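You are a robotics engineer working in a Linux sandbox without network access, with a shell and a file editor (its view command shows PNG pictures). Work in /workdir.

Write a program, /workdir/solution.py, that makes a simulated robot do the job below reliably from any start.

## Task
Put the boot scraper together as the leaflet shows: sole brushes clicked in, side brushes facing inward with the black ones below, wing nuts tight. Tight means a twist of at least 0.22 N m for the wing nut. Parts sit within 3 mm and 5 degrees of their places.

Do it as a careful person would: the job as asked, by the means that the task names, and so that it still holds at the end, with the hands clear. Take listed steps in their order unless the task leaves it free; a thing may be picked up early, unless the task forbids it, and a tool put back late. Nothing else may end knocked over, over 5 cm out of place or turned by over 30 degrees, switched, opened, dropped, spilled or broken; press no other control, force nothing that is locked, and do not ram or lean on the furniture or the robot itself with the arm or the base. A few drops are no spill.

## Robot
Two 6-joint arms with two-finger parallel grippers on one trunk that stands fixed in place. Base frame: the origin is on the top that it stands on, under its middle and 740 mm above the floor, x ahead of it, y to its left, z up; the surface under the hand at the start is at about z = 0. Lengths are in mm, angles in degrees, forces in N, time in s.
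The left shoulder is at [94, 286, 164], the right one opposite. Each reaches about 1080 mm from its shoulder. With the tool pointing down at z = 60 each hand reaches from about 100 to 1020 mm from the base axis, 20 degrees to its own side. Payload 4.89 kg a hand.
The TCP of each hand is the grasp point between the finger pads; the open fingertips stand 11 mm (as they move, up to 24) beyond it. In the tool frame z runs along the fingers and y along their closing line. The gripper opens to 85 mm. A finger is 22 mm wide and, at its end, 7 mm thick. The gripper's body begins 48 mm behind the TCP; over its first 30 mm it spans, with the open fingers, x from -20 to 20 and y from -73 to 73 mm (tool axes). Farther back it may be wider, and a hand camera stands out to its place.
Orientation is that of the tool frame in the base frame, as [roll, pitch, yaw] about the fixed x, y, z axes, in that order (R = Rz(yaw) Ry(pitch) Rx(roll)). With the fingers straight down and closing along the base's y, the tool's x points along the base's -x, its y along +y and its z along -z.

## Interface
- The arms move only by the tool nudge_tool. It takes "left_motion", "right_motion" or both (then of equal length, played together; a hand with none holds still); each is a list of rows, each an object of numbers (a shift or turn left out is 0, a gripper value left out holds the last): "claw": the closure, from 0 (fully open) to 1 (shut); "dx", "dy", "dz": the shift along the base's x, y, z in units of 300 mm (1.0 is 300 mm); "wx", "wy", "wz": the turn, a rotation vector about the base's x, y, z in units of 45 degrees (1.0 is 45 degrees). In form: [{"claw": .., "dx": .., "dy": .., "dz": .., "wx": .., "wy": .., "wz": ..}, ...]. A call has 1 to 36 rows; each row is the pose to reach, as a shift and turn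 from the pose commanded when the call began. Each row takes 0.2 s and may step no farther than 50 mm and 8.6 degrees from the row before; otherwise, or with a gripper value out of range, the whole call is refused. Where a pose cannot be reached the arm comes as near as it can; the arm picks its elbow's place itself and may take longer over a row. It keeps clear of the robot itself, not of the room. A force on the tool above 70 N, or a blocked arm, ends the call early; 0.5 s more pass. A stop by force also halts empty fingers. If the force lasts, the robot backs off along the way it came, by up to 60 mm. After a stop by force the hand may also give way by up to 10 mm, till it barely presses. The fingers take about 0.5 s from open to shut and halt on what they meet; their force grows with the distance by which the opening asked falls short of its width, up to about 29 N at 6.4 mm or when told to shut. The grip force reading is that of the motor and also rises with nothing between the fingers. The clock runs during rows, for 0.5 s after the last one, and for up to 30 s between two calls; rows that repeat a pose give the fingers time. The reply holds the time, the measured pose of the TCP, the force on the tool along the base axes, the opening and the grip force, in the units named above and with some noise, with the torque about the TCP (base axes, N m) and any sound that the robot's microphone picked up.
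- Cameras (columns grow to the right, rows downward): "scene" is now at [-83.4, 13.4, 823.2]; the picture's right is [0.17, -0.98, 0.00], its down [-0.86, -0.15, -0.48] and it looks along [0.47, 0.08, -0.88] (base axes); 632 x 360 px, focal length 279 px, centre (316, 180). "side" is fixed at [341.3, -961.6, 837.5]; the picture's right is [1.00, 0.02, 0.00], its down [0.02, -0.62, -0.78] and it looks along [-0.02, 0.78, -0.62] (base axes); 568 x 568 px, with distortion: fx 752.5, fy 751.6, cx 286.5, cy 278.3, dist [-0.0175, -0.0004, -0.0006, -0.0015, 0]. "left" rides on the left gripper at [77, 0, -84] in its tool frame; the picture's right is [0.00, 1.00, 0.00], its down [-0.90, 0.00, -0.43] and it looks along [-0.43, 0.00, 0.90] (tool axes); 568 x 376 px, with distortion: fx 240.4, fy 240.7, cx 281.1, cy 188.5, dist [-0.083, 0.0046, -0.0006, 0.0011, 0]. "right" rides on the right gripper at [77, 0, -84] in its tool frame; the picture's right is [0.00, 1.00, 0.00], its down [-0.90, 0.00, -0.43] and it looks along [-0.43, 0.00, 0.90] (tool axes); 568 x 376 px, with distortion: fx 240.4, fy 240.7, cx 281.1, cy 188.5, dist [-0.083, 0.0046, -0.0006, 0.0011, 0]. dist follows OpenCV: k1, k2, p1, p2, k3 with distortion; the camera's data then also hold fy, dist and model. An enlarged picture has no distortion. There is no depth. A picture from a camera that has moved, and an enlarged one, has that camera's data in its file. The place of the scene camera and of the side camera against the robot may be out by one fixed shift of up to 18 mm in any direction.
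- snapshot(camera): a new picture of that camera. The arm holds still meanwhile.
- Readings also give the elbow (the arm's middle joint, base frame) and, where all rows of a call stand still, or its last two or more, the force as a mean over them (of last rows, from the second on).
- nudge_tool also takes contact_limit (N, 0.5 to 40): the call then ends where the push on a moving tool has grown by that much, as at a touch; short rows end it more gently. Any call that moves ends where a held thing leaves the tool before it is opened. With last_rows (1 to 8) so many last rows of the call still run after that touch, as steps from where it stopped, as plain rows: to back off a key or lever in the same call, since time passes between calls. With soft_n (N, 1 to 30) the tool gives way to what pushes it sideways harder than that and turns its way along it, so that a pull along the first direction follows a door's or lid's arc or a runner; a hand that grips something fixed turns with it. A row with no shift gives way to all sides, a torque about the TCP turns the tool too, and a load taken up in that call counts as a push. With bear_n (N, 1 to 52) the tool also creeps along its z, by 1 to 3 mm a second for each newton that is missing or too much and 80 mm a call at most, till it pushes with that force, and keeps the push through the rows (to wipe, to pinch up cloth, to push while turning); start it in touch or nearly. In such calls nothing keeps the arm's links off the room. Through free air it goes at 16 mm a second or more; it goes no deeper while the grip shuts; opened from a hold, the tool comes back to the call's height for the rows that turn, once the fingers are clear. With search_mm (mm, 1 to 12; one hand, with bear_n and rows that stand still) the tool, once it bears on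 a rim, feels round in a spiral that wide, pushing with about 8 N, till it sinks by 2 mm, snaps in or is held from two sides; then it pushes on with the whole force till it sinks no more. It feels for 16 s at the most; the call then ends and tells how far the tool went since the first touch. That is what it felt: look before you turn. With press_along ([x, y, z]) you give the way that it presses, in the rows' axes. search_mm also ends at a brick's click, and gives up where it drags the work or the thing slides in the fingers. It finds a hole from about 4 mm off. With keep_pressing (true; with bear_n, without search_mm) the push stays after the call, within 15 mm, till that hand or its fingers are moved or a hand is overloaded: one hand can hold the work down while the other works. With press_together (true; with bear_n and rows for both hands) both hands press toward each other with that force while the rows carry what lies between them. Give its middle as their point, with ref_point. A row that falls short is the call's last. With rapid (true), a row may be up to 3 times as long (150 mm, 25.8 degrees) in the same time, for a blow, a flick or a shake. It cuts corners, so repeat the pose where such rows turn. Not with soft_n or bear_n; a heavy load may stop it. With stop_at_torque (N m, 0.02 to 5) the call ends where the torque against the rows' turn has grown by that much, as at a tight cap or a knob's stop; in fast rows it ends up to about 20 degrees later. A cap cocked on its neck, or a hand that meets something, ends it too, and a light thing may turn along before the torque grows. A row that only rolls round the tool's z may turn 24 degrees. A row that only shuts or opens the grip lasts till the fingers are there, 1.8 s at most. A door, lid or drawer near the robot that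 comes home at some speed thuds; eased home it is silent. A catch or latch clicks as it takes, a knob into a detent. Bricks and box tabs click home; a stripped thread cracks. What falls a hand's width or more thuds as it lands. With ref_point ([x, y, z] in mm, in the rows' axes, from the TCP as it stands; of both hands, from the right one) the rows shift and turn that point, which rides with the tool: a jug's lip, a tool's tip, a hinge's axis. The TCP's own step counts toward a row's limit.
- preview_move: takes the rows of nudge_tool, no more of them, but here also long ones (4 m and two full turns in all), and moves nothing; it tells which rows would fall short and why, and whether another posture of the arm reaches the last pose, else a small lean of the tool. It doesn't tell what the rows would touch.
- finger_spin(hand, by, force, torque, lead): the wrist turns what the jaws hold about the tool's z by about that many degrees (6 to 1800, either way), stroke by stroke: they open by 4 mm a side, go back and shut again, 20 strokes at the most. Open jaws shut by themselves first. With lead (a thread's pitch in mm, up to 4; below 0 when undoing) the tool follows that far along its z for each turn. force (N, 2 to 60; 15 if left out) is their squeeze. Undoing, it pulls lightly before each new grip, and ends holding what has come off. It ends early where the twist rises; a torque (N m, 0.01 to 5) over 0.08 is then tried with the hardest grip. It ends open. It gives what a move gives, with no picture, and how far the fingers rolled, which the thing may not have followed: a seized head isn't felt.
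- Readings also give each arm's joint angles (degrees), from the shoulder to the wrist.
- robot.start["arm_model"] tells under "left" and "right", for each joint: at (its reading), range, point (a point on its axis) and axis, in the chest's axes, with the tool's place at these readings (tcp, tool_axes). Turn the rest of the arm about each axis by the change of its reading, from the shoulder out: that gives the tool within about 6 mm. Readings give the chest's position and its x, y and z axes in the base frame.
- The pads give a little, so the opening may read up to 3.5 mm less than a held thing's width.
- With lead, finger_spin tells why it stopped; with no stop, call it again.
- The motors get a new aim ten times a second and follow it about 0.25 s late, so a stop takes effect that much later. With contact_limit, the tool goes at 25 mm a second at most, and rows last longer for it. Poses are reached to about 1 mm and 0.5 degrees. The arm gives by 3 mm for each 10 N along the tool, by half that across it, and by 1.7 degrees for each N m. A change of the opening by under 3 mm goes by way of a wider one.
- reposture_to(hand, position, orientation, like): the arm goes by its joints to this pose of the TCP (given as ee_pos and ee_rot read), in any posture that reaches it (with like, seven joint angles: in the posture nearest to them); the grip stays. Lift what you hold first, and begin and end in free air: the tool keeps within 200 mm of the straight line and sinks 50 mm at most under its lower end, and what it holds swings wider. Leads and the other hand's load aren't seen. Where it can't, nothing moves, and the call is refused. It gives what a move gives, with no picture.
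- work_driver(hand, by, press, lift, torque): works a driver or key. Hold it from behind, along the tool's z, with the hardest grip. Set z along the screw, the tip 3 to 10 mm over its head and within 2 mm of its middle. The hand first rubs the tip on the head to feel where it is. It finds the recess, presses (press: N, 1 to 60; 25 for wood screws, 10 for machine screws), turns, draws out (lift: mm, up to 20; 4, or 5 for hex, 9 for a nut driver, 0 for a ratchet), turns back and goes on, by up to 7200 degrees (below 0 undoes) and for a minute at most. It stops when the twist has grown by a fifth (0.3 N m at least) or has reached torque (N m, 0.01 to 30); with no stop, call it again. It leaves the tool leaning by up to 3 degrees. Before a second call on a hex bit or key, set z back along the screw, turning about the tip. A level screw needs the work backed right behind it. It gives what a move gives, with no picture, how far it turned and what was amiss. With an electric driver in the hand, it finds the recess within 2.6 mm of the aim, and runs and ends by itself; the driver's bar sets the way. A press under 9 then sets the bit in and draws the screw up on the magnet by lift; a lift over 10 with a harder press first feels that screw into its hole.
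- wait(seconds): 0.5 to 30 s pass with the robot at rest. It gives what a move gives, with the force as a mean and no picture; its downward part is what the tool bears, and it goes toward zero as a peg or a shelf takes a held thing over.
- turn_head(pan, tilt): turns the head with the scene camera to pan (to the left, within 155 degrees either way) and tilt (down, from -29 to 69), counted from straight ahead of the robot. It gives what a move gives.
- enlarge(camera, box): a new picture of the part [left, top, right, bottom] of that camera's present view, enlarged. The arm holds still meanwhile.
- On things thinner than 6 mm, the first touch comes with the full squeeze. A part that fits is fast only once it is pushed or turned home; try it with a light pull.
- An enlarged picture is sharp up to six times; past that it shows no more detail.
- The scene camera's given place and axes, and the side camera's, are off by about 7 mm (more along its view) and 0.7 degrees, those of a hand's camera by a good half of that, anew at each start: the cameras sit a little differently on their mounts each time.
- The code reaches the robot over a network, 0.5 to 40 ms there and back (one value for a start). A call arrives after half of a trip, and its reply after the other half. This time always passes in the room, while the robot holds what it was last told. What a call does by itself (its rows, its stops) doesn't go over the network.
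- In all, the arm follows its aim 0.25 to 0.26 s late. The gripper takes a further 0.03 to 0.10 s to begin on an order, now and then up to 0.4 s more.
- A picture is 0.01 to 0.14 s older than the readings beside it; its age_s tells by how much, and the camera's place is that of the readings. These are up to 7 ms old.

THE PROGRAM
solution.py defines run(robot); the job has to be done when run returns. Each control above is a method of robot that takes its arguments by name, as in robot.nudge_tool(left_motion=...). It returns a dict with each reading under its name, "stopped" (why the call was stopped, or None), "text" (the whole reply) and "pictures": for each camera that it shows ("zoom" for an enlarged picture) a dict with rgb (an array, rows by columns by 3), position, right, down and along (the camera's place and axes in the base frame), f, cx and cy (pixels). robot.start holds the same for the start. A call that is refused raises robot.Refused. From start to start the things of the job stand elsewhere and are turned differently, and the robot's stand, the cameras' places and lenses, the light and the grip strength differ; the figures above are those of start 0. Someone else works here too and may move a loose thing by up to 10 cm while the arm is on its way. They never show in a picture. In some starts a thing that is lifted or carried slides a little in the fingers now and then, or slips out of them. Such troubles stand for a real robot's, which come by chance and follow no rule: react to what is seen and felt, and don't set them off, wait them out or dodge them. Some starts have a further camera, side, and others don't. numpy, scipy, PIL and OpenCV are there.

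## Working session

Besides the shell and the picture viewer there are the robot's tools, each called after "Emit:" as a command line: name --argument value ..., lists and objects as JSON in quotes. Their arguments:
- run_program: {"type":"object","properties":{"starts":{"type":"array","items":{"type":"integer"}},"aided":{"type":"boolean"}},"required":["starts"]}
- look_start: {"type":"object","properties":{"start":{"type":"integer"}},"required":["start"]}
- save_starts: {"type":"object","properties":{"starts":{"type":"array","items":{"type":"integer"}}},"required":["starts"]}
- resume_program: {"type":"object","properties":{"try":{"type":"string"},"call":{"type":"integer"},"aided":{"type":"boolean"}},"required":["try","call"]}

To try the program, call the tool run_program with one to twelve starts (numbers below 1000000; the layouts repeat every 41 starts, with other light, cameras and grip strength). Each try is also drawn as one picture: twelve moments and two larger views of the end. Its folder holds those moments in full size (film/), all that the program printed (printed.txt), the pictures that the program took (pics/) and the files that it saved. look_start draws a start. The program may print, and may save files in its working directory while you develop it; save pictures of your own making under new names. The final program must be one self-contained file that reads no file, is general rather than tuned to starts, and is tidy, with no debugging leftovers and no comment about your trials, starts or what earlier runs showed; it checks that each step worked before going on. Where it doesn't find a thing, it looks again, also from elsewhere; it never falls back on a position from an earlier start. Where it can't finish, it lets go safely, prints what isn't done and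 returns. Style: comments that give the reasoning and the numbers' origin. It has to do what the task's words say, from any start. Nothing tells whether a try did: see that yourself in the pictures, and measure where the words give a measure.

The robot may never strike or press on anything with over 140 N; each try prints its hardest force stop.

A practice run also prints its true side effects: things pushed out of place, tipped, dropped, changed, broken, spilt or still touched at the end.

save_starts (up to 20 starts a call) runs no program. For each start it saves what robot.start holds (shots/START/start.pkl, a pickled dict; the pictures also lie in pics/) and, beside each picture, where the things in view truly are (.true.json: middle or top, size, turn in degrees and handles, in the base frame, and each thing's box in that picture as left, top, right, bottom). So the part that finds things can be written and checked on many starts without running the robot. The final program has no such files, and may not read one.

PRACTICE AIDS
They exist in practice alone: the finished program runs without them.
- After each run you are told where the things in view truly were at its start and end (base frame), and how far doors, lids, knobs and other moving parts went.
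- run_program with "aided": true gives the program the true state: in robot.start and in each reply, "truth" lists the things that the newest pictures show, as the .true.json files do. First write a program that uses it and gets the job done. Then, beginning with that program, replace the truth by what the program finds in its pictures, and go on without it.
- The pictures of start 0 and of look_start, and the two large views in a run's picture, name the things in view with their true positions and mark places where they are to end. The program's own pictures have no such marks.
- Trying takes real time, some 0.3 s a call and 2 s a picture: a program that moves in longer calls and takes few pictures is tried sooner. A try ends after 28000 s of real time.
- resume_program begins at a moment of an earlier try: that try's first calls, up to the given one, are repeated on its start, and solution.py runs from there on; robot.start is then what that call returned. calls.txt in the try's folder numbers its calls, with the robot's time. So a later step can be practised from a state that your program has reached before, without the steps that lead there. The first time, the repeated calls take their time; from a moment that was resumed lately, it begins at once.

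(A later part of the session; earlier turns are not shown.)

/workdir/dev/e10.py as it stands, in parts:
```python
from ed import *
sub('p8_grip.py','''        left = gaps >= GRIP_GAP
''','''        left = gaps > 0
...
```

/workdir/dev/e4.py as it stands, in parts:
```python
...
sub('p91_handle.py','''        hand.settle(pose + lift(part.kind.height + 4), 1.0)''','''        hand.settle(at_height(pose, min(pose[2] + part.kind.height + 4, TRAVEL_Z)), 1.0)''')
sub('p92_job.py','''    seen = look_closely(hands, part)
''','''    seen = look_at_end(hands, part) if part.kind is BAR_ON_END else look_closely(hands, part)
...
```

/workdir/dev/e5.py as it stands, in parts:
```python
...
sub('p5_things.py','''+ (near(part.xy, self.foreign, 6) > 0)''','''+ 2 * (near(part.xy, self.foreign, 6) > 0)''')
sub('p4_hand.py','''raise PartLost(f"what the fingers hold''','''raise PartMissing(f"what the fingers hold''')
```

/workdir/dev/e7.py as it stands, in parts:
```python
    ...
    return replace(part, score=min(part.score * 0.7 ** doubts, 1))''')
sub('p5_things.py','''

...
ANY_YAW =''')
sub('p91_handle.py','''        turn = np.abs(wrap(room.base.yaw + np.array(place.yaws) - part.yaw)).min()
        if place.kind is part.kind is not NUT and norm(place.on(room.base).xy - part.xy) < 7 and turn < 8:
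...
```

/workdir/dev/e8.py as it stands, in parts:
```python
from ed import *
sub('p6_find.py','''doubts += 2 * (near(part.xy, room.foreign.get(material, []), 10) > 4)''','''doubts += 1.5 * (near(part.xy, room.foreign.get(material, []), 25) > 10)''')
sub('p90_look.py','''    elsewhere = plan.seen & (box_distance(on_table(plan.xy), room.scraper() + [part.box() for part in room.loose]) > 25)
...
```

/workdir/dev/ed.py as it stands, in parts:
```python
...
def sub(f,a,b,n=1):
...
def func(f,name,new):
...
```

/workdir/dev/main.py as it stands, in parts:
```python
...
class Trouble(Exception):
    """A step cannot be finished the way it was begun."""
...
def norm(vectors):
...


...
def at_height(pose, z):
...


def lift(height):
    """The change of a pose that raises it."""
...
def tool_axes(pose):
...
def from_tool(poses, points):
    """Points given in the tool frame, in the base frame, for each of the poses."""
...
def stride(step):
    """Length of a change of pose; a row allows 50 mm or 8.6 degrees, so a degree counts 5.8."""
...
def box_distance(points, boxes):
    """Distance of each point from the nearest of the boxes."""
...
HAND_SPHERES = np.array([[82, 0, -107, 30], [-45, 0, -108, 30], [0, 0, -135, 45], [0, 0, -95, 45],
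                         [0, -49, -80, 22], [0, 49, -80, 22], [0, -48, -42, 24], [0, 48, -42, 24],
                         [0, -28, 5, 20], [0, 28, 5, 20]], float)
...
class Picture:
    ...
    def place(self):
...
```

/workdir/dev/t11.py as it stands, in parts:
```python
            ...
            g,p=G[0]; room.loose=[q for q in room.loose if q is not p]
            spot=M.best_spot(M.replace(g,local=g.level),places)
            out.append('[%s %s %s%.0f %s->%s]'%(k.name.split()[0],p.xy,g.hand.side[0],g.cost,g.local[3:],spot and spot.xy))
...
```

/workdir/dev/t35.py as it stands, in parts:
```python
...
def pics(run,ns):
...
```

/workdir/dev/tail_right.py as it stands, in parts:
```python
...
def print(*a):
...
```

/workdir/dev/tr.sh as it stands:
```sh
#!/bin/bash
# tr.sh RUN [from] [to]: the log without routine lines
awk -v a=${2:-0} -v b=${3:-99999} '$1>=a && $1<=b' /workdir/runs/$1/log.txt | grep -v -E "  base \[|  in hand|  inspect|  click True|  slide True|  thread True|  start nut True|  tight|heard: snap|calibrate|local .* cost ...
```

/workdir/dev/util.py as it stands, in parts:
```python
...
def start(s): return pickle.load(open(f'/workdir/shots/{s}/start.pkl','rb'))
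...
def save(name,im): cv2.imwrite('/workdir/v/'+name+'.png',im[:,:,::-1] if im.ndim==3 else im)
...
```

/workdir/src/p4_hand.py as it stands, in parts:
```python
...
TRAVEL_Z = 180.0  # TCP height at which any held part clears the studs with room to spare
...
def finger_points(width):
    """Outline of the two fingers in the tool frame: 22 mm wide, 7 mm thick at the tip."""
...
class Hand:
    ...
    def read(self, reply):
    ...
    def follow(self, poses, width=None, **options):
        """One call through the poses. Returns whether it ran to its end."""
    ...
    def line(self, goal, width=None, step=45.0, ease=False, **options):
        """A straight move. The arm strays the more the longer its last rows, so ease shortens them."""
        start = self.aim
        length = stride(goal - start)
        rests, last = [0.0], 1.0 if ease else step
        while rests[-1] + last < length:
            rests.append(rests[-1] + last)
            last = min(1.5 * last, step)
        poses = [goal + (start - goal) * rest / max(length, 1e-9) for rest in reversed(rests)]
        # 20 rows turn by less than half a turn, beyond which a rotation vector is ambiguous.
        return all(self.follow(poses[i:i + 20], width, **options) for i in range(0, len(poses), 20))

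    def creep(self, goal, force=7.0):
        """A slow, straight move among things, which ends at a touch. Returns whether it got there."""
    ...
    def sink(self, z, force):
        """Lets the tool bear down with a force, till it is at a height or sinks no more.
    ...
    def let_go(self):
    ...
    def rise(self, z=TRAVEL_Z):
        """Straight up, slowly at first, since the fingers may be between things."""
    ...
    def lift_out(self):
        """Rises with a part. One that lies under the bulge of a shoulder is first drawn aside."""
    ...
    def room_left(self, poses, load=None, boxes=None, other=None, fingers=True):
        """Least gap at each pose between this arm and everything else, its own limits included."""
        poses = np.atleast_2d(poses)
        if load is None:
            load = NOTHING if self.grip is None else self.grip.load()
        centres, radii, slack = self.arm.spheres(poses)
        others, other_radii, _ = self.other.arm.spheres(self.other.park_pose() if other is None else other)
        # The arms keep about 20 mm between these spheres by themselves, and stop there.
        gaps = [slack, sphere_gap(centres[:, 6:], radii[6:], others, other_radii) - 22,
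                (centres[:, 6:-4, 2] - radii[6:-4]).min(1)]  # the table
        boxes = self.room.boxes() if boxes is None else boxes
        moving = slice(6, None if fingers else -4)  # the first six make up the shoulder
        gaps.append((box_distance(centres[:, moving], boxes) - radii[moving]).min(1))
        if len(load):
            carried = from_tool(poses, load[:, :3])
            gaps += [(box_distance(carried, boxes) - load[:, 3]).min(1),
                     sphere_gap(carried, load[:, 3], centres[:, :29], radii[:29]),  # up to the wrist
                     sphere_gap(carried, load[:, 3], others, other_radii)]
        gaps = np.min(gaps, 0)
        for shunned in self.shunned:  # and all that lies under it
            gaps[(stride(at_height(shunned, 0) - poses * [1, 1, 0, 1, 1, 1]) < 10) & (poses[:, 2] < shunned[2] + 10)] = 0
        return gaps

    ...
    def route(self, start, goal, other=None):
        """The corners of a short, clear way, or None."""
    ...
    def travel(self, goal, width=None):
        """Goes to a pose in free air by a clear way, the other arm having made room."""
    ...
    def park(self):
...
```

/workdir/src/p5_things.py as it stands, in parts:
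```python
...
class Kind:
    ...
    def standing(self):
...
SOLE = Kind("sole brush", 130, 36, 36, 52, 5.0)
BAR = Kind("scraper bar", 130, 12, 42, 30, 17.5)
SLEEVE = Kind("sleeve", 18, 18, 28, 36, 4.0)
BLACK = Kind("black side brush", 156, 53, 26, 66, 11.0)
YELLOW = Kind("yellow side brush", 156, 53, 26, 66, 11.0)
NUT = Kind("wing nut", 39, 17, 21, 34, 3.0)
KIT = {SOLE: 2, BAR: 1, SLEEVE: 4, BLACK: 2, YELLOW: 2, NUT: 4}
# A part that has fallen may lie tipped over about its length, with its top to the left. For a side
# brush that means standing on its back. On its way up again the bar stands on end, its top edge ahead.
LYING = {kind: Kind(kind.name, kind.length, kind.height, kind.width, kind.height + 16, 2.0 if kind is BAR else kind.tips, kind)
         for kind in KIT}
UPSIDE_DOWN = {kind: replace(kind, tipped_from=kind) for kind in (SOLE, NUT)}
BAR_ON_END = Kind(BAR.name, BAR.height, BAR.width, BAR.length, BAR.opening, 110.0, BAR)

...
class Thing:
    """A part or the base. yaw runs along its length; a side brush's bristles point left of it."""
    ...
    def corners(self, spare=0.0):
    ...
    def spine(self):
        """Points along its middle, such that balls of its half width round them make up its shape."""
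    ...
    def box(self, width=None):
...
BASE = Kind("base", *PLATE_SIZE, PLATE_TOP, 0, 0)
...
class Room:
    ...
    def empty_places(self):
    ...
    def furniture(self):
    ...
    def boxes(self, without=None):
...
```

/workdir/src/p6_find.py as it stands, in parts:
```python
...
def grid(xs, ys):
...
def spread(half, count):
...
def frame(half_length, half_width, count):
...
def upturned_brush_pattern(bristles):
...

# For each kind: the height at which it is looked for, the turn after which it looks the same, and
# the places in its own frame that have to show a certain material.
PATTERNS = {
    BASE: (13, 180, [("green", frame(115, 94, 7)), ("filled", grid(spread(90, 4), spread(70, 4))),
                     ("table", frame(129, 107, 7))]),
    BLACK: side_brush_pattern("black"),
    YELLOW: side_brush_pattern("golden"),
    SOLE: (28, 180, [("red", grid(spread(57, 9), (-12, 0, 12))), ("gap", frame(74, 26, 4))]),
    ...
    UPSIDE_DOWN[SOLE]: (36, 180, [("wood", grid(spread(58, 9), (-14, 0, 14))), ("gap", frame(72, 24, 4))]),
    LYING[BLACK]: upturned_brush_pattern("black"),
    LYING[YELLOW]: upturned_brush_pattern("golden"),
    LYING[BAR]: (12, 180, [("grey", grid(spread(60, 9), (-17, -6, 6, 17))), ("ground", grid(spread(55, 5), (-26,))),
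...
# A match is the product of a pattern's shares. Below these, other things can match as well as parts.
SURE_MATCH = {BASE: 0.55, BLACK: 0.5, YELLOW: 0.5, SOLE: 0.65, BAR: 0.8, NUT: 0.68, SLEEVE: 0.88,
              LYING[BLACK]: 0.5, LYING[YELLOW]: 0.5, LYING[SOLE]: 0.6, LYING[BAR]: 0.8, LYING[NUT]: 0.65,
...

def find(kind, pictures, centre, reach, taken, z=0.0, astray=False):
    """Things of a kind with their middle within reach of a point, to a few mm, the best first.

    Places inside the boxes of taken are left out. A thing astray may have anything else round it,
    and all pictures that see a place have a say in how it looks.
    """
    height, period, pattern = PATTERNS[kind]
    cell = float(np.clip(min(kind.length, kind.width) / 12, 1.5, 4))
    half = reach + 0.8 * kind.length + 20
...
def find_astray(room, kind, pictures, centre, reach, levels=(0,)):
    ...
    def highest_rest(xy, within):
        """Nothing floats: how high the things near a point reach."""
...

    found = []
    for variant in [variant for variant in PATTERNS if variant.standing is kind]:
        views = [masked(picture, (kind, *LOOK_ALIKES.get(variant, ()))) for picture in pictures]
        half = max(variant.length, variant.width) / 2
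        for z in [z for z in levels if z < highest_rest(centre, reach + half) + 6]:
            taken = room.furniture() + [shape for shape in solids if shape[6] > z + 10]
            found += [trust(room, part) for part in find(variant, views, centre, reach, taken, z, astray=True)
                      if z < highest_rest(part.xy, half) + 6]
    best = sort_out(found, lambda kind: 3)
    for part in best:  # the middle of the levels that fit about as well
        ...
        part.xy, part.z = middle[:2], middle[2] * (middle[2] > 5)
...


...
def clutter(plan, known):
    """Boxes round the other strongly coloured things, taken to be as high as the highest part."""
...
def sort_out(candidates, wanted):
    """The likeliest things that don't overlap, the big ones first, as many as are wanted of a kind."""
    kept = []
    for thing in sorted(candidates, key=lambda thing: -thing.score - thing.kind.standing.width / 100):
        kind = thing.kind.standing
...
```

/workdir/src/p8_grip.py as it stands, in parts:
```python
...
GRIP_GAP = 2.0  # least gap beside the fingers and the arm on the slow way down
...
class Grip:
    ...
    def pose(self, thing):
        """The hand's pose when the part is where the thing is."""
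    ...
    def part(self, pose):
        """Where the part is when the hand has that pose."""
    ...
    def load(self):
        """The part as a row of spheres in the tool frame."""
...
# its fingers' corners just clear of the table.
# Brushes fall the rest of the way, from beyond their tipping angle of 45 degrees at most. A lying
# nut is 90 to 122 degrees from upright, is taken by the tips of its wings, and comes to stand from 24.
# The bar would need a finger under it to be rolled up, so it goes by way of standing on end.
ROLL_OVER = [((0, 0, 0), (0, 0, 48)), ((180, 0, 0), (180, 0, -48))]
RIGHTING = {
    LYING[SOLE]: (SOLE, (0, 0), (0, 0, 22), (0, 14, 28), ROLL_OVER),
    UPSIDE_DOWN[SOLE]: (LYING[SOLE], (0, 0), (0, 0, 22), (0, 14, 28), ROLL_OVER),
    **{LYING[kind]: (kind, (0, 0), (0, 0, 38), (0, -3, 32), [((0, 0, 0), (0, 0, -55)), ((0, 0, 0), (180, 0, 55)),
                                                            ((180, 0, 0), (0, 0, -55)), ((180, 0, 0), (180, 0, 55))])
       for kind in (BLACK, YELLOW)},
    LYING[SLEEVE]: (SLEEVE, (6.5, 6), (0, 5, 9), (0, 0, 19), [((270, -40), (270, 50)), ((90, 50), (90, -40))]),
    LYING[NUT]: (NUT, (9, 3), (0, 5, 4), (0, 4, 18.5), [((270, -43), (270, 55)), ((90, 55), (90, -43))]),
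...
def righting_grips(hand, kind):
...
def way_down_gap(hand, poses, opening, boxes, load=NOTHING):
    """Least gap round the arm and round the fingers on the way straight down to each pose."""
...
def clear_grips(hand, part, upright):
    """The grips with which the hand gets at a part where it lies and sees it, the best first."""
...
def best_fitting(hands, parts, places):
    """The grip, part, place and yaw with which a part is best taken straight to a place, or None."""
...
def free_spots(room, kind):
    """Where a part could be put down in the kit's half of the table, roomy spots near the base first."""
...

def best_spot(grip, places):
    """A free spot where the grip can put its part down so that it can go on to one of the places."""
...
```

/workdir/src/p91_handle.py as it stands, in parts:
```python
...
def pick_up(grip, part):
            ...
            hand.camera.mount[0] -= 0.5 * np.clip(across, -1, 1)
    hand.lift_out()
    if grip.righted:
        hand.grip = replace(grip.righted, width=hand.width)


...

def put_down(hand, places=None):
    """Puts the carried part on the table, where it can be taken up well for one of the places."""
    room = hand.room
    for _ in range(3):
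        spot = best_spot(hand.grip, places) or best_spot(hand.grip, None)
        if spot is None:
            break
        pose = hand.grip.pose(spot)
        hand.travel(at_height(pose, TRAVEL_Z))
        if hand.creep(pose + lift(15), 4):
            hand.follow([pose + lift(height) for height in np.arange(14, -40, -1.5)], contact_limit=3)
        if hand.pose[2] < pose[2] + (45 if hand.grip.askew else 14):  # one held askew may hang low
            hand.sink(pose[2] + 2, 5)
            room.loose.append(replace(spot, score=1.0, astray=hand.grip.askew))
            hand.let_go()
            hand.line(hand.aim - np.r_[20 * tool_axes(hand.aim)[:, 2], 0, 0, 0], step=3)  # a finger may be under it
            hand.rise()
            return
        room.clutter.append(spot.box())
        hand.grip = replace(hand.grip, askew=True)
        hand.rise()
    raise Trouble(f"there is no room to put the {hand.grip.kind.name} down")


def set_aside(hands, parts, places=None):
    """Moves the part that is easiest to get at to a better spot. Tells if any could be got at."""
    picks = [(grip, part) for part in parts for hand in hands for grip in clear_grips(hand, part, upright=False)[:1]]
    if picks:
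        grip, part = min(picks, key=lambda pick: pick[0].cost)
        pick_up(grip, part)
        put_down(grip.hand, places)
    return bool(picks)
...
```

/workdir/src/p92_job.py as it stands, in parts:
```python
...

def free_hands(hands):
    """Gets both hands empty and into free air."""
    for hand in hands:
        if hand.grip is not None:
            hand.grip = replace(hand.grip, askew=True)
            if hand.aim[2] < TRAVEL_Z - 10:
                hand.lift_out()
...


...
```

```bash
cd /workdir/dev; cp -r ../src ../src_024; cat > e11.py <<'E'
from ed import *
sub('p4_hand.py','''        length = stride(goal - start)
        rests, last''','''        length = stride(goal - start)
        step /= 1 + max(norm(start[3:5]), norm(goal[3:5])) / 200  # in a tilted tool, changes of tilt and yaw add up
        rests, last''')
sub('p4_hand.py','''                (centres[:, 6:-4, 2] - radii[6:-4]).min(1)]  # the table
''','''                (centres[:, 6:-4, 2] - radii[6:-4]).min(1),  # the table
                (centres[:, 6:-10, 2] - radii[6:-10]).min(1) - 65]  # the links keep above all that stands on it
''')
sub('p5_things.py','''UPSIDE_DOWN = {kind: replace(kind, tipped_from=kind) for kind in (SOLE, NUT)}
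''','''UPSIDE_DOWN = {shape.standing: replace(shape, tipped_from=shape.standing) for shape in (SOLE, NUT, LYING[BLACK], LYING[YELLOW])}
''')
sub('p5_things.py','''# A part that has fallen may lie tipped over about its length, with its top to the left. For a side
# brush that means standing on its back. On its way up again the bar stands on end, its top edge ahead.
''','''# A part that has fallen may lie tipped over about its length, with its top to the left; for a side
# brush that means standing on its back. Upside down, a part stands on its bristles or its wings.
# On its way up again the bar stands on end, its top edge ahead.
''')
sub('p6_find.py','''    LYING[BLACK]: upturned_brush_pattern("black"),
''','''    UPSIDE_DOWN[BLACK]: BRUSH_BACK_PATTERN,
    UPSIDE_DOWN[YELLOW]: BRUSH_BACK_PATTERN,
    LYING[BLACK]: upturned_brush_pattern("black"),
''')
sub('p6_find.py','''

# For each kind: the height''','''

BRUSH_BACK_PATTERN = 53, 180, [("wood", grid(spread(72, 10), (-9, 0, 9))), ("gap", frame(85, 20, 4))]
# For each kind: the height''')
s=open('p6_find.py').read()
a=s.index('SURE_MATCH = {'); b=s.index('def find(')
s=s[:a]+'''SURE_MATCH = dict.fromkeys(PATTERNS, 0.65) | {BASE: 0.55, BLACK: 0.5, YELLOW: 0.5, NUT: 0.68, BAR: 0.8, LYING[BAR]: 0.8,
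                                              SLEEVE: 0.88, LYING[SLEEVE]: 0.85, BAR_ON_END: 0.8, UPSIDE_DOWN[NUT]: 0.68}
LEAST_MATCH = 0.3
# The bar's ends look like sleeves, and one brush's wood like another's.
LOOK_ALIKES = {SLEEVE: [BAR], LYING[SLEEVE]: [BAR],
               **{UPSIDE_DOWN[kind]: [SOLE, BLACK, YELLOW] for kind in (SOLE, BLACK, YELLOW)}}


'''+s[b:]
open('p6_find.py','w').write(s)
sub('p6_find.py','''                      if z < highest_rest(part.xy, half) + 6]''','''                      if z < highest_rest(part.xy, half) + 6
                      and box_distance(part.spine(), room.furniture()).min() > variant.width / 3]''')
sub('p6_find.py','''    """The likeliest things that don't overlap, the big ones first, as many as are wanted of a kind."""
    kept = []
    for thing in sorted(candidates, key=lambda thing: -thing.score - thing.kind.standing.width / 100):''','''    """The likeliest things that don't overlap, as many as are wanted of a kind. Big ones and known ones come first."""
    kept = []
    for thing in sorted(candidates, key=lambda thing: 0.3 * thing.astray - thing.score - thing.kind.standing.width / 100):''')
sub('p8_grip.py','''ROLL_OVER = [((0, 0, 0), (0, 0, 48)), ((180, 0, 0), (180, 0, -48))]''','''ROLL_OVER = [((0, 0, 0), (0, 0, 57)), ((180, 0, 0), (180, 0, -57))]''')
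sub('p8_grip.py','''    LYING[SOLE]: (SOLE, (0, 0), (0, 0, 22), (0, 14, 28), ROLL_OVER),
    UPSIDE_DOWN[SOLE]: (LYING[SOLE], (0, 0), (0, 0, 22), (0, 14, 28), ROLL_OVER),
    **{LYING[kind]: (kind, (0, 0), (0, 0, 38), (0, -3, 32), [((0, 0, 0), (0, 0, -55)), ((0, 0, 0), (180, 0, 55)),
                                                            ((180, 0, 0), (0, 0, -55)), ((180, 0, 0), (180, 0, 55))])
       for kind in (BLACK, YELLOW)},
''','''    LYING[SOLE]: (SOLE, (0, 0), (0, 0, 24), (0, 8, 28), ROLL_OVER),
    UPSIDE_DOWN[SOLE]: (LYING[SOLE], (0, 0), (0, 0, 24), (0, 8, 28), ROLL_OVER),
    **{ways[kind]: (kind, (0, 0), (0, 0, 38), (0, -3, 32), ROLL_EITHER_WAY)
       for ways in (LYING, UPSIDE_DOWN) for kind in (BLACK, YELLOW)},
''')
sub('p8_grip.py','''RIGHTING = {''','''ROLL_EITHER_WAY = list(itertools.product([(0, 0, 0), (180, 0, 0)], [(0, 0, -55), (180, 0, 55)]))
RIGHTING = {''')
sub('p8_grip.py','''# Brushes fall the rest of the way, from beyond their tipping angle of 45 degrees at most. A lying
''','''# Brushes fall the rest of the way; a sole brush can come to rest on its ramp at 45 degrees. A lying
''')
func('p8_grip.py','best_spot','''
def best_spot(grip, places, least_gap):
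    """A free spot at which the grip can put its part down, or None.

    With places, the part has to be able to go on from there: to one of them, or to be turned further.
    """
    hand, room = grip.hand, grip.hand.room

    def leads_on(spot):
        if grip.kind.tipped_from:
            return any(clear_grips(either, spot, upright=True) for either in (hand, hand.other))
        way = best_fitting((hand, hand.other), [spot], places)
        return way and way[0].cost < 15

    turns = (0, 180) if grip.kind.length > 100 else range(0, 360, 45)
    spots = [replace(spot, yaw=spot.yaw + turn) for spot in free_spots(room, grip.kind) for turn in turns]
    for first in range(0, len(spots), 200):
        some = spots[first:first + 200]
        gaps = way_down_gap(hand, [grip.pose(spot) for spot in some], grip.opening, room.boxes(), grip.load())
        clear = [spot for spot, gap in zip(some, gaps) if gap > least_gap]
        for spot in clear[::1 + len(clear) // 15]:
            if (not places or leads_on(spot)) and hand.route(hand.aim, at_height(grip.pose(spot), TRAVEL_Z)):
                return spot
    return None
''')
sub('p91_handle.py','''    hand.lift_out()
    if grip.righted:
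        hand.grip = replace(grip.righted, width=hand.width)
''','''    hand.lift_out()
''')
func('p91_handle.py','put_down','''
def put_down(hand, places=None):
    """Puts the carried part on the table, turned up if its grip is made for that.

    If it can, it takes a spot from which the part is well taken up for one of the places.
    """
    room = hand.room
    places = places or [place for place in room.empty_places() if place.kind is hand.grip.kind.standing]
    for _ in range(3):
        best = replace(hand.grip.righted or hand.grip, width=hand.grip.width)
        for grip, wanted, gap in ((best, places, 12), (best, None, 12), (best, None, 4), (hand.grip, None, GRIP_GAP)):
            if spot := best_spot(grip, wanted, gap):
                break
        else:
            break
        hand.grip, pose = grip, grip.pose(spot)
        hand.travel(at_height(pose, TRAVEL_Z))
        if hand.creep(pose + lift(15), 4):
            hand.follow([pose + lift(height) for height in np.arange(14, -40, -1.5)], contact_limit=3)
        if hand.pose[2] < pose[2] + (45 if hand.grip.askew else 14):  # one held askew may hang low
            hand.sink(pose[2] + 2, 5)
            room.loose.append(replace(spot, score=1.0, astray=hand.grip.askew))
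            hand.let_go()
            hand.line(hand.aim - np.r_[20 * tool_axes(hand.aim)[:, 2], 0, 0, 0], step=3)  # a finger may be under it
            hand.rise()
            return
        room.clutter.append(spot.box())
        hand.grip = replace(hand.grip, askew=True)
        hand.rise()
    raise Trouble(f"there is no room to put the {hand.grip.kind.name} down")
''')
sub('p92_job.py','''    free_hands(hands)
    for hand in hands:
        hand.park()''','''    try:
        free_hands(hands)
        for hand in hands:
            hand.park()
    except Trouble as trouble:
        print(f"The arms stay where they are: {trouble}.")''')
sub('../dev/t11.py','best_spot(M.replace(g,local=g.level),places)','best_spot(M.replace(g,local=g.level),places,12)')
E
python e11.py; ./build.sh; python t38.py 024_start45 170 195;  python t38.py 024_start45 380 440; python t38.py 024_start46 180 235
python - <<'E'
from util import *; import main as M
np.set_printoptions(precision=1,suppress=True,linewidth=200)
for k in (M.LYING[M.SOLE],M.UPSIDE_DOWN[M.SOLE],M.LYING[M.BLACK]):
    g=next(M.righting_grips(None,k)); r=g.righted
    R=M.tool_axes(r.local)@M.tool_axes(g.local).T; C=(M.Thing(k,np.zeros(2),0).corners()-g.local[:3])@R.T+r.local[:3]
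    print(k.name,C[:4].tolist() and np.round(C[:4,1:],1).tolist(),[M.from_tool(r.local,M.finger_points(w).reshape(-1,3))[:,2].min().round(1) for w in (g.width,g.width+8)],(M.from_tool(r.local,M.HAND_SPHERES[:6,:3])[:,2]-M.HAND_SPHERES[:6,3]).min())
E
```

```text
176 [120. 306. 120.] ['*U.black  (191 303 z0 y106) 0.98'] | T [([193, 303, 27], 90)] 9.6s
184 [324.1 280.4 170. ] ['*U.black  (194 302 z0 y106) 0.98'] | T [([193, 303, 27], 90)] 15.7s
395 [ 51.4 -18.8  45. ] [] | T [] 2.6s
404 [48.6 13.3 45. ] [] | T [] 2.2s
422 [ 51.2  12.6 120. ] [] | T [] 3.6s
431 [47.9 13.3 45. ] [] | T [] 2.3s
187 [122.9   7.9  45. ] ['*black si (123 8 z0 y91) 0.86'] | T [([124, 7, 13], 3)] 0.8s
195 [50.4 20.7 45. ] [] | T [] 1.9s
211 [ 58.6   7.6 120. ] [] | T [([124, 7, 13], 3)] 4.7s
221 [-52.   20.2  45. ] [] | T [] 0.5s
232 [-49.5  19.6 120. ] [] | T [] 4.7s
sole brush [[18.3, -0.2], [-11.9, 19.4], [37.9, 30.0], [7.7, 49.6]] [np.float64(5.7), np.float64(2.9)] 21.02735191799279
sole brush [[18.3, -0.2], [-11.9, 19.4], [37.9, 30.0], [7.7, 49.6]] [np.float64(5.7), np.float64(2.9)] 21.02735191799279
black side brush [[-41.6, 20.9], [1.8, 51.3], [-26.7, -0.4], [16.7, 30.0]] [np.float64(14.6), np.float64(11.7)] 29.46266335545169
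```

```bash
cd /workdir/dev; W=200 ./tr.sh 023_start47 | grep -n -A6 "DROP . \(black\|yellow\)" | tail -24; cat > t43.py <<'E'
from t35 import *
fs=sorted(int(os.path.basename(f).split('_')[0]) for f in glob.glob('/workdir/runs/023_start47/pics/*_zoom.png'))
ns=[n for n in fs if 1035<=n<=1052]; print(ns)
P=pics('023_start47',ns)
save('a',grid([p.rgb for p in P],4,(400,266)))
pickle.dump(ns,open('/tmp/ns.pkl','wb'))
E
python t43.py
```

```text
166: 970 1897 DROP B black side brush [ 319.7 14.6 179.2 -0.1 0.1 -180.5]
167- 971 1899 ! ['heard: thud'] None
168- 973 1901 T fit : the black side brush has slipped out of the fingers
169- 973 1901 search black side brush [319.8 14.8]
170- 981 1912 round [319.8 14.8] 120 []
171- 990 1927 round [295.7 68.6] 170 []
172-1017 1967 known ['black si (288 -190 z0 y182) 0.69']
[1039, 1041, 1043, 1045, 1047, 1049, 1052]
```

View /workdir/v/a.png

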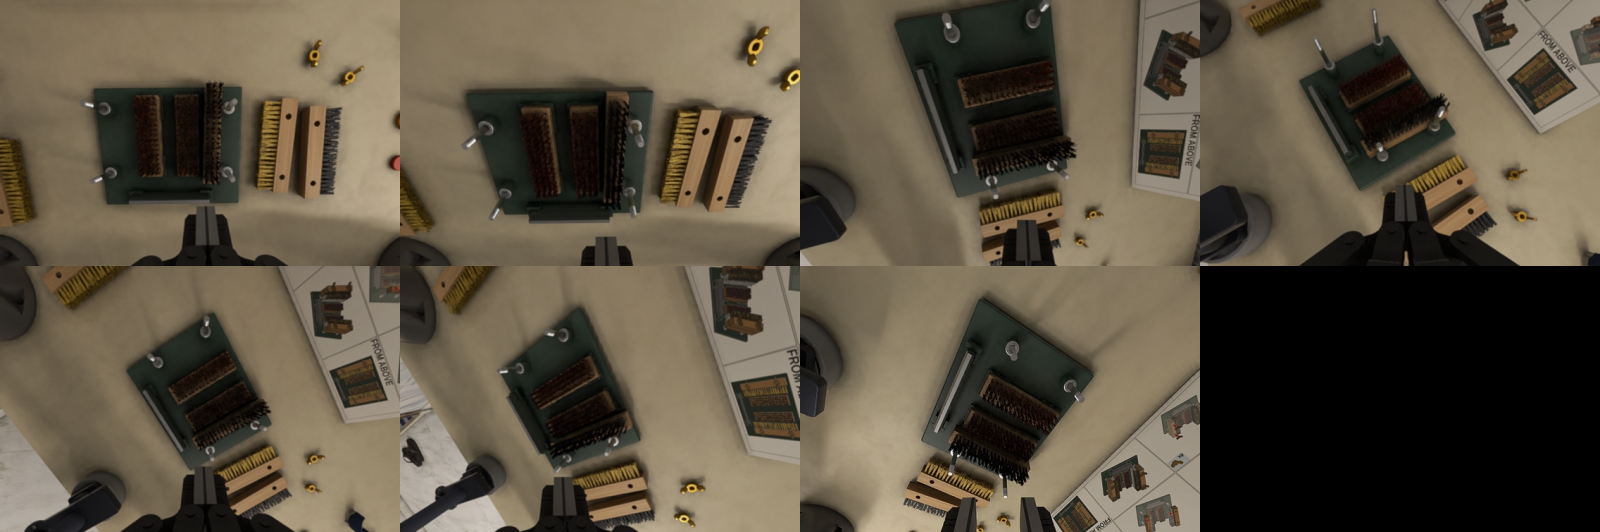

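```bash
cd /workdir; ls; wc -l src/*.py; cat dev/build.sh; cat src/p0_head.py src/p1_geom.py src/p2_room.py
```

```text
data
dev
pics
runs
shots
solution.py
src
src_020
src_022
src_023
src_024
start0
v
    19 src/p0_head.py
    91 src/p1_geom.py
   116 src/p2_room.py
   139 src/p3_picture.py
   319 src/p4_hand.py
   150 src/p5_things.py
   252 src/p6_find.py
   142 src/p7_fit.py
   241 src/p8_grip.py
   275 src/p90_look.py
   326 src/p91_handle.py
   112 src/p92_job.py
  2182 total
#!/bin/bash
# usage: build.sh [tail.py]
cd /workdir/src; cat p[0-9]*.py > /workdir/dev/main.py
cp /workdir/dev/main.py /workdir/solution.py
if [ -n "$1" ]; then cat /workdir/dev/$1 >> /workdir/solution.py; fi
"""Puts the boot scraper together with two arms, seeing only through the hand cameras.

Lengths are in mm, angles in degrees, forces in N. A pose of a hand is six numbers: the TCP,
the tool's tilt from straight down (a rotation vector about x and y) and its yaw. At yaw 0 the
fingers close along y and the hand camera is on the robot's side of them.
"""
import copy
import itertools
from dataclasses import dataclass, replace

import cv2
import numpy as np
from scipy import ndimage
from scipy.optimize import least_squares
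from scipy.spatial.transform import Rotation
from scipy.stats import theilslopes

cv2.setNumThreads(1)


# ---------------------------------------------------------------- geometry

UP = np.array([0.0, 0.0, 1.0])
TOOL_DOWN = np.diag([-1.0, 1.0, -1.0])


class Trouble(Exception):
    """A step cannot be finished the way it was begun."""


class BaseLost(Trouble):
    pass


class PartLost(Trouble):
    def __init__(self, message, part):
        super().__init__(message)
        self.part = part


class PartMissing(PartLost):
    """A closer look does not show the part."""


def rotation(vector):
    return Rotation.from_rotvec(vector, degrees=True).as_matrix()


def rotation_vector(matrix):
    return Rotation.from_matrix(matrix).as_rotvec(degrees=True)


def about_z(angle):
    return rotation(np.multiply.outer(angle, UP))


def heading(angle):
    return np.stack([np.cos(np.radians(angle)), np.sin(np.radians(angle))], -1)


def wrap(angle, period=360.0):
    return (angle + period / 2) % period - period / 2


def norm(vectors):
    return np.linalg.norm(vectors, axis=-1)


def near(xy, points, reach):
    """How many of the points lie within reach of a point."""
    return int((norm(np.reshape(points, (-1, 2)) - xy) < reach).sum())


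def make_pose(xy, z, yaw, lean=0.0, roll=0.0):
    """lean turns the tool about its closing line (the wrist away from the camera), roll across."""
    tilt = lean * heading(yaw + 90) + roll * heading(yaw)
    return np.array([xy[0], xy[1], z, tilt[0], tilt[1], yaw], float)


def at_height(pose, z):
    return np.r_[pose[:2], z, pose[3:]]


def lift(height):
    """The change of a pose that raises it."""
    return np.r_[height * UP, 0, 0, 0]


def tool_axes(pose):
    pose = np.asarray(pose, float)
    tilt = np.concatenate([pose[..., 3:5], np.zeros_like(pose[..., :1])], -1)
    return rotation(tilt) @ about_z(pose[..., 5]) @ TOOL_DOWN


def pose_from(position, axes):
    axis = np.cross(-UP, axes[:, 2])
    tilt = axis / max(norm(axis), 1e-9) * np.degrees(np.arctan2(norm(axis), -axes[2, 2]))
    level = rotation(-tilt) @ axes @ TOOL_DOWN
    return np.r_[position, tilt[:2], np.degrees(np.arctan2(level[1, 0], level[0, 0]))]


def from_tool(poses, points):
    """Points given in the tool frame, in the base frame, for each of the poses."""
    return np.asarray(poses)[..., None, :3] + points @ np.swapaxes(tool_axes(poses), -1, -2)


def stride(step):
    """Length of a change of pose; a row allows 50 mm or 8.6 degrees, so a degree counts 5.8."""
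    return np.maximum(norm(step[..., :3]), 5.8 * norm(step[..., 3:]))


# ---------------------------------------------------------------- room and arms

def box(xy, yaw, length, width, top, wedge=False):
    """A box that stands on the table; a wedge rises along its length from nothing to its top."""
    slope = heading(np.degrees(np.arctan2(top, length))) if wedge else (0, 0)
    return [xy[0], xy[1], *heading(yaw), length / 2, width / 2, top, *slope]


def box_corners(shape, spare=0.0):
    x, y, cos, sin, half_length, half_width, top = shape[:7]
    local = itertools.product(*np.outer([half_length + spare, half_width + spare], (-1, 1)), (0, top))
    return [x, y, 0] + np.array(list(local)) @ [[cos, sin, 0], [-sin, cos, 0], [0, 0, 1]]


def box_distance(points, boxes):
    """Distance of each point from the nearest of the boxes."""
    x, y, cos, sin, half_length, half_width, top, run, rise = np.asarray(boxes, np.float32).T
    px, py, pz = np.moveaxis(np.asarray(points, np.float32), -1, 0)[..., None]
    along, across = (px - x) * cos + (py - y) * sin, (py - y) * cos - (px - x) * sin
    outside = np.sqrt(np.maximum(np.abs(along) - half_length, 0) ** 2 + np.maximum(pz - top, 0) ** 2
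                      + np.maximum(np.abs(across) - half_width, 0) ** 2)
    return np.maximum(outside, pz * run - (along + half_length) * rise).min(-1)


def on_table(xy):
    return np.concatenate([xy, np.zeros_like(xy[..., :1])], -1)


def sphere_gap(centres, radii, others, other_radii):
    gaps = norm(centres[..., :, None, :] - others[..., None, :, :])
    return (gaps - radii[:, None] - other_radii).min((-1, -2))


def fingertip(width):
    """How far the tips stand beyond the TCP: they swing on 57 mm links, 11 mm when open."""
    return 11 + 57.15 * (np.sqrt(1 - ((width / 2 - 5.75) / 57.15) ** 2) - 0.766)


# Camera, the box opposite it, body, knuckles and fingers as spheres in the tool frame (x, y, z, radius).
HAND_SPHERES = np.array([[82, 0, -107, 30], [-45, 0, -108, 30], [0, 0, -135, 45], [0, 0, -95, 45],
                         [0, -49, -80, 22], [0, 49, -80, 22], [0, -48, -42, 24], [0, 48, -42, 24],
                         [0, -28, 5, 20], [0, 28, 5, 20]], float)
CAMERA_AT = np.array([77.0, 0.0, -84.0])


class Linkage:
    """Where the links of one arm go for a pose of its hand, with the elbow up.

    The lengths are those of robot.start["arm_model"]. The forearm swings in a plane through the
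    first axis; the upper arm and the tool lie 138 and 134 mm beside it, toward the other arm.
    """
    UPPER, FORE, WRIST, TOOL, ASIDE = 425.0, 392.0, 100.0, 242.0, 134.0

    def __init__(self, shoulder):
        self.shoulder = np.asarray(shoulder, float)
        self.inward = -np.sign(self.shoulder[1])

    def bearing(self, poses):
        """Direction of the arm's plane; the last joint stands at the hand's yaw less this."""
        wrist = (poses[..., :3] - self.TOOL * tool_axes(poses)[..., 2] - self.shoulder)[..., :2]
        aside = np.arcsin(np.minimum(self.ASIDE / norm(wrist), 1))
        return np.degrees(np.arctan2(wrist[..., 1], wrist[..., 0]) - self.inward * aside)

    def unwound(self, poses):
        """The same poses, with the yaw counted the way the last joint gets there."""
        poses = np.array(poses, float)
        bearing = self.bearing(poses)
        poses[..., 5] = bearing + wrap(poses[..., 5] - bearing)
        return poses

    def spheres(self, poses):
        """Centres (pose by sphere), radii, and how far each pose is from what the arm cannot do."""
        poses = np.atleast_2d(poses)
        axes = tool_axes(poses)
        tool = axes[:, :, 2]
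        out = np.c_[heading(self.bearing(poses)), np.zeros(len(poses))]
        left = np.cross(UP, out)
        aside = self.inward * left
        wrist2 = poses[:, :3] - self.TOOL * tool
        link = np.cross(tool, left)
        bent = np.degrees(np.arcsin(np.minimum(norm(link), 1)))  # near 0, two joints of the wrist line up
        link /= norm(link)[:, None]
        wrist1 = wrist2 - self.WRIST * link - self.ASIDE * aside
        reach = wrist1 - self.shoulder
        span = norm(reach)
        bend = (self.UPPER ** 2 + span ** 2 - self.FORE ** 2) / (2 * self.UPPER * span)
        rise = np.arctan2(reach[:, 2], (reach * out).sum(1)) + np.arccos(np.clip(bend, -1, 1))
        elbow = self.shoulder + self.UPPER * (np.cos(rise)[:, None] * out + np.outer(np.sin(rise), UP))
        shoulder = self.shoulder + 0 * out

        def rod(start, end, radius, count):
            shares = np.linspace(0, 1, count)[:, None]
            return start[:, None] + shares * (end - start)[:, None], np.full(count, radius)

        # Radii of the housings, as seen beside lengths that are known.
        root = [rod(shoulder - 140 * UP, shoulder + 20 * UP, 64.0, 3),
                rod(shoulder + 50 * aside, shoulder + 150 * aside, 61.0, 3),
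                rod(shoulder + 138 * aside, elbow + 138 * aside, 52.0, 10)]
        middle = [rod(elbow + 20 * aside, elbow + 147 * aside, 60.0, 3),
                  rod(elbow + 7 * aside, wrist1 + 7 * aside, 42.0, 10)]
        end = [rod(wrist1 - 13 * aside, wrist1 + 90 * aside, 44.0, 3),
               rod(wrist2 - 110 * link, wrist2, 44.0, 3),
               rod(wrist2 - 20 * tool, wrist2 + 60 * tool, 44.0, 3),
               (from_tool(poses, HAND_SPHERES[:, :3]), HAND_SPHERES[:, 3])]

        def joined(rods):
            return np.concatenate([c for c, _ in rods], 1), np.concatenate([r for _, r in rods])

        # The last joint ends at 175 degrees and the elbow's ends leave a span of 118 to 817 mm.
        # preview_move refuses poses in which these spheres come within 25 mm of the arm's own root.
        spin = np.degrees(np.arccos(np.clip(-(axes[:, :, 0] * link).sum(1), -1, 1)))
        slack = np.min([2 * (168 - spin), 2 * (810 - span), span - 130, 2 * (175 - np.degrees(rise)),
                        2 * (bent - 25), norm((wrist2 - self.shoulder)[:, :2]) - self.ASIDE - 20,
                        sphere_gap(*joined(end), *joined(root)) - 25], 0)
        return (*joined(root + middle + end), slack)
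```

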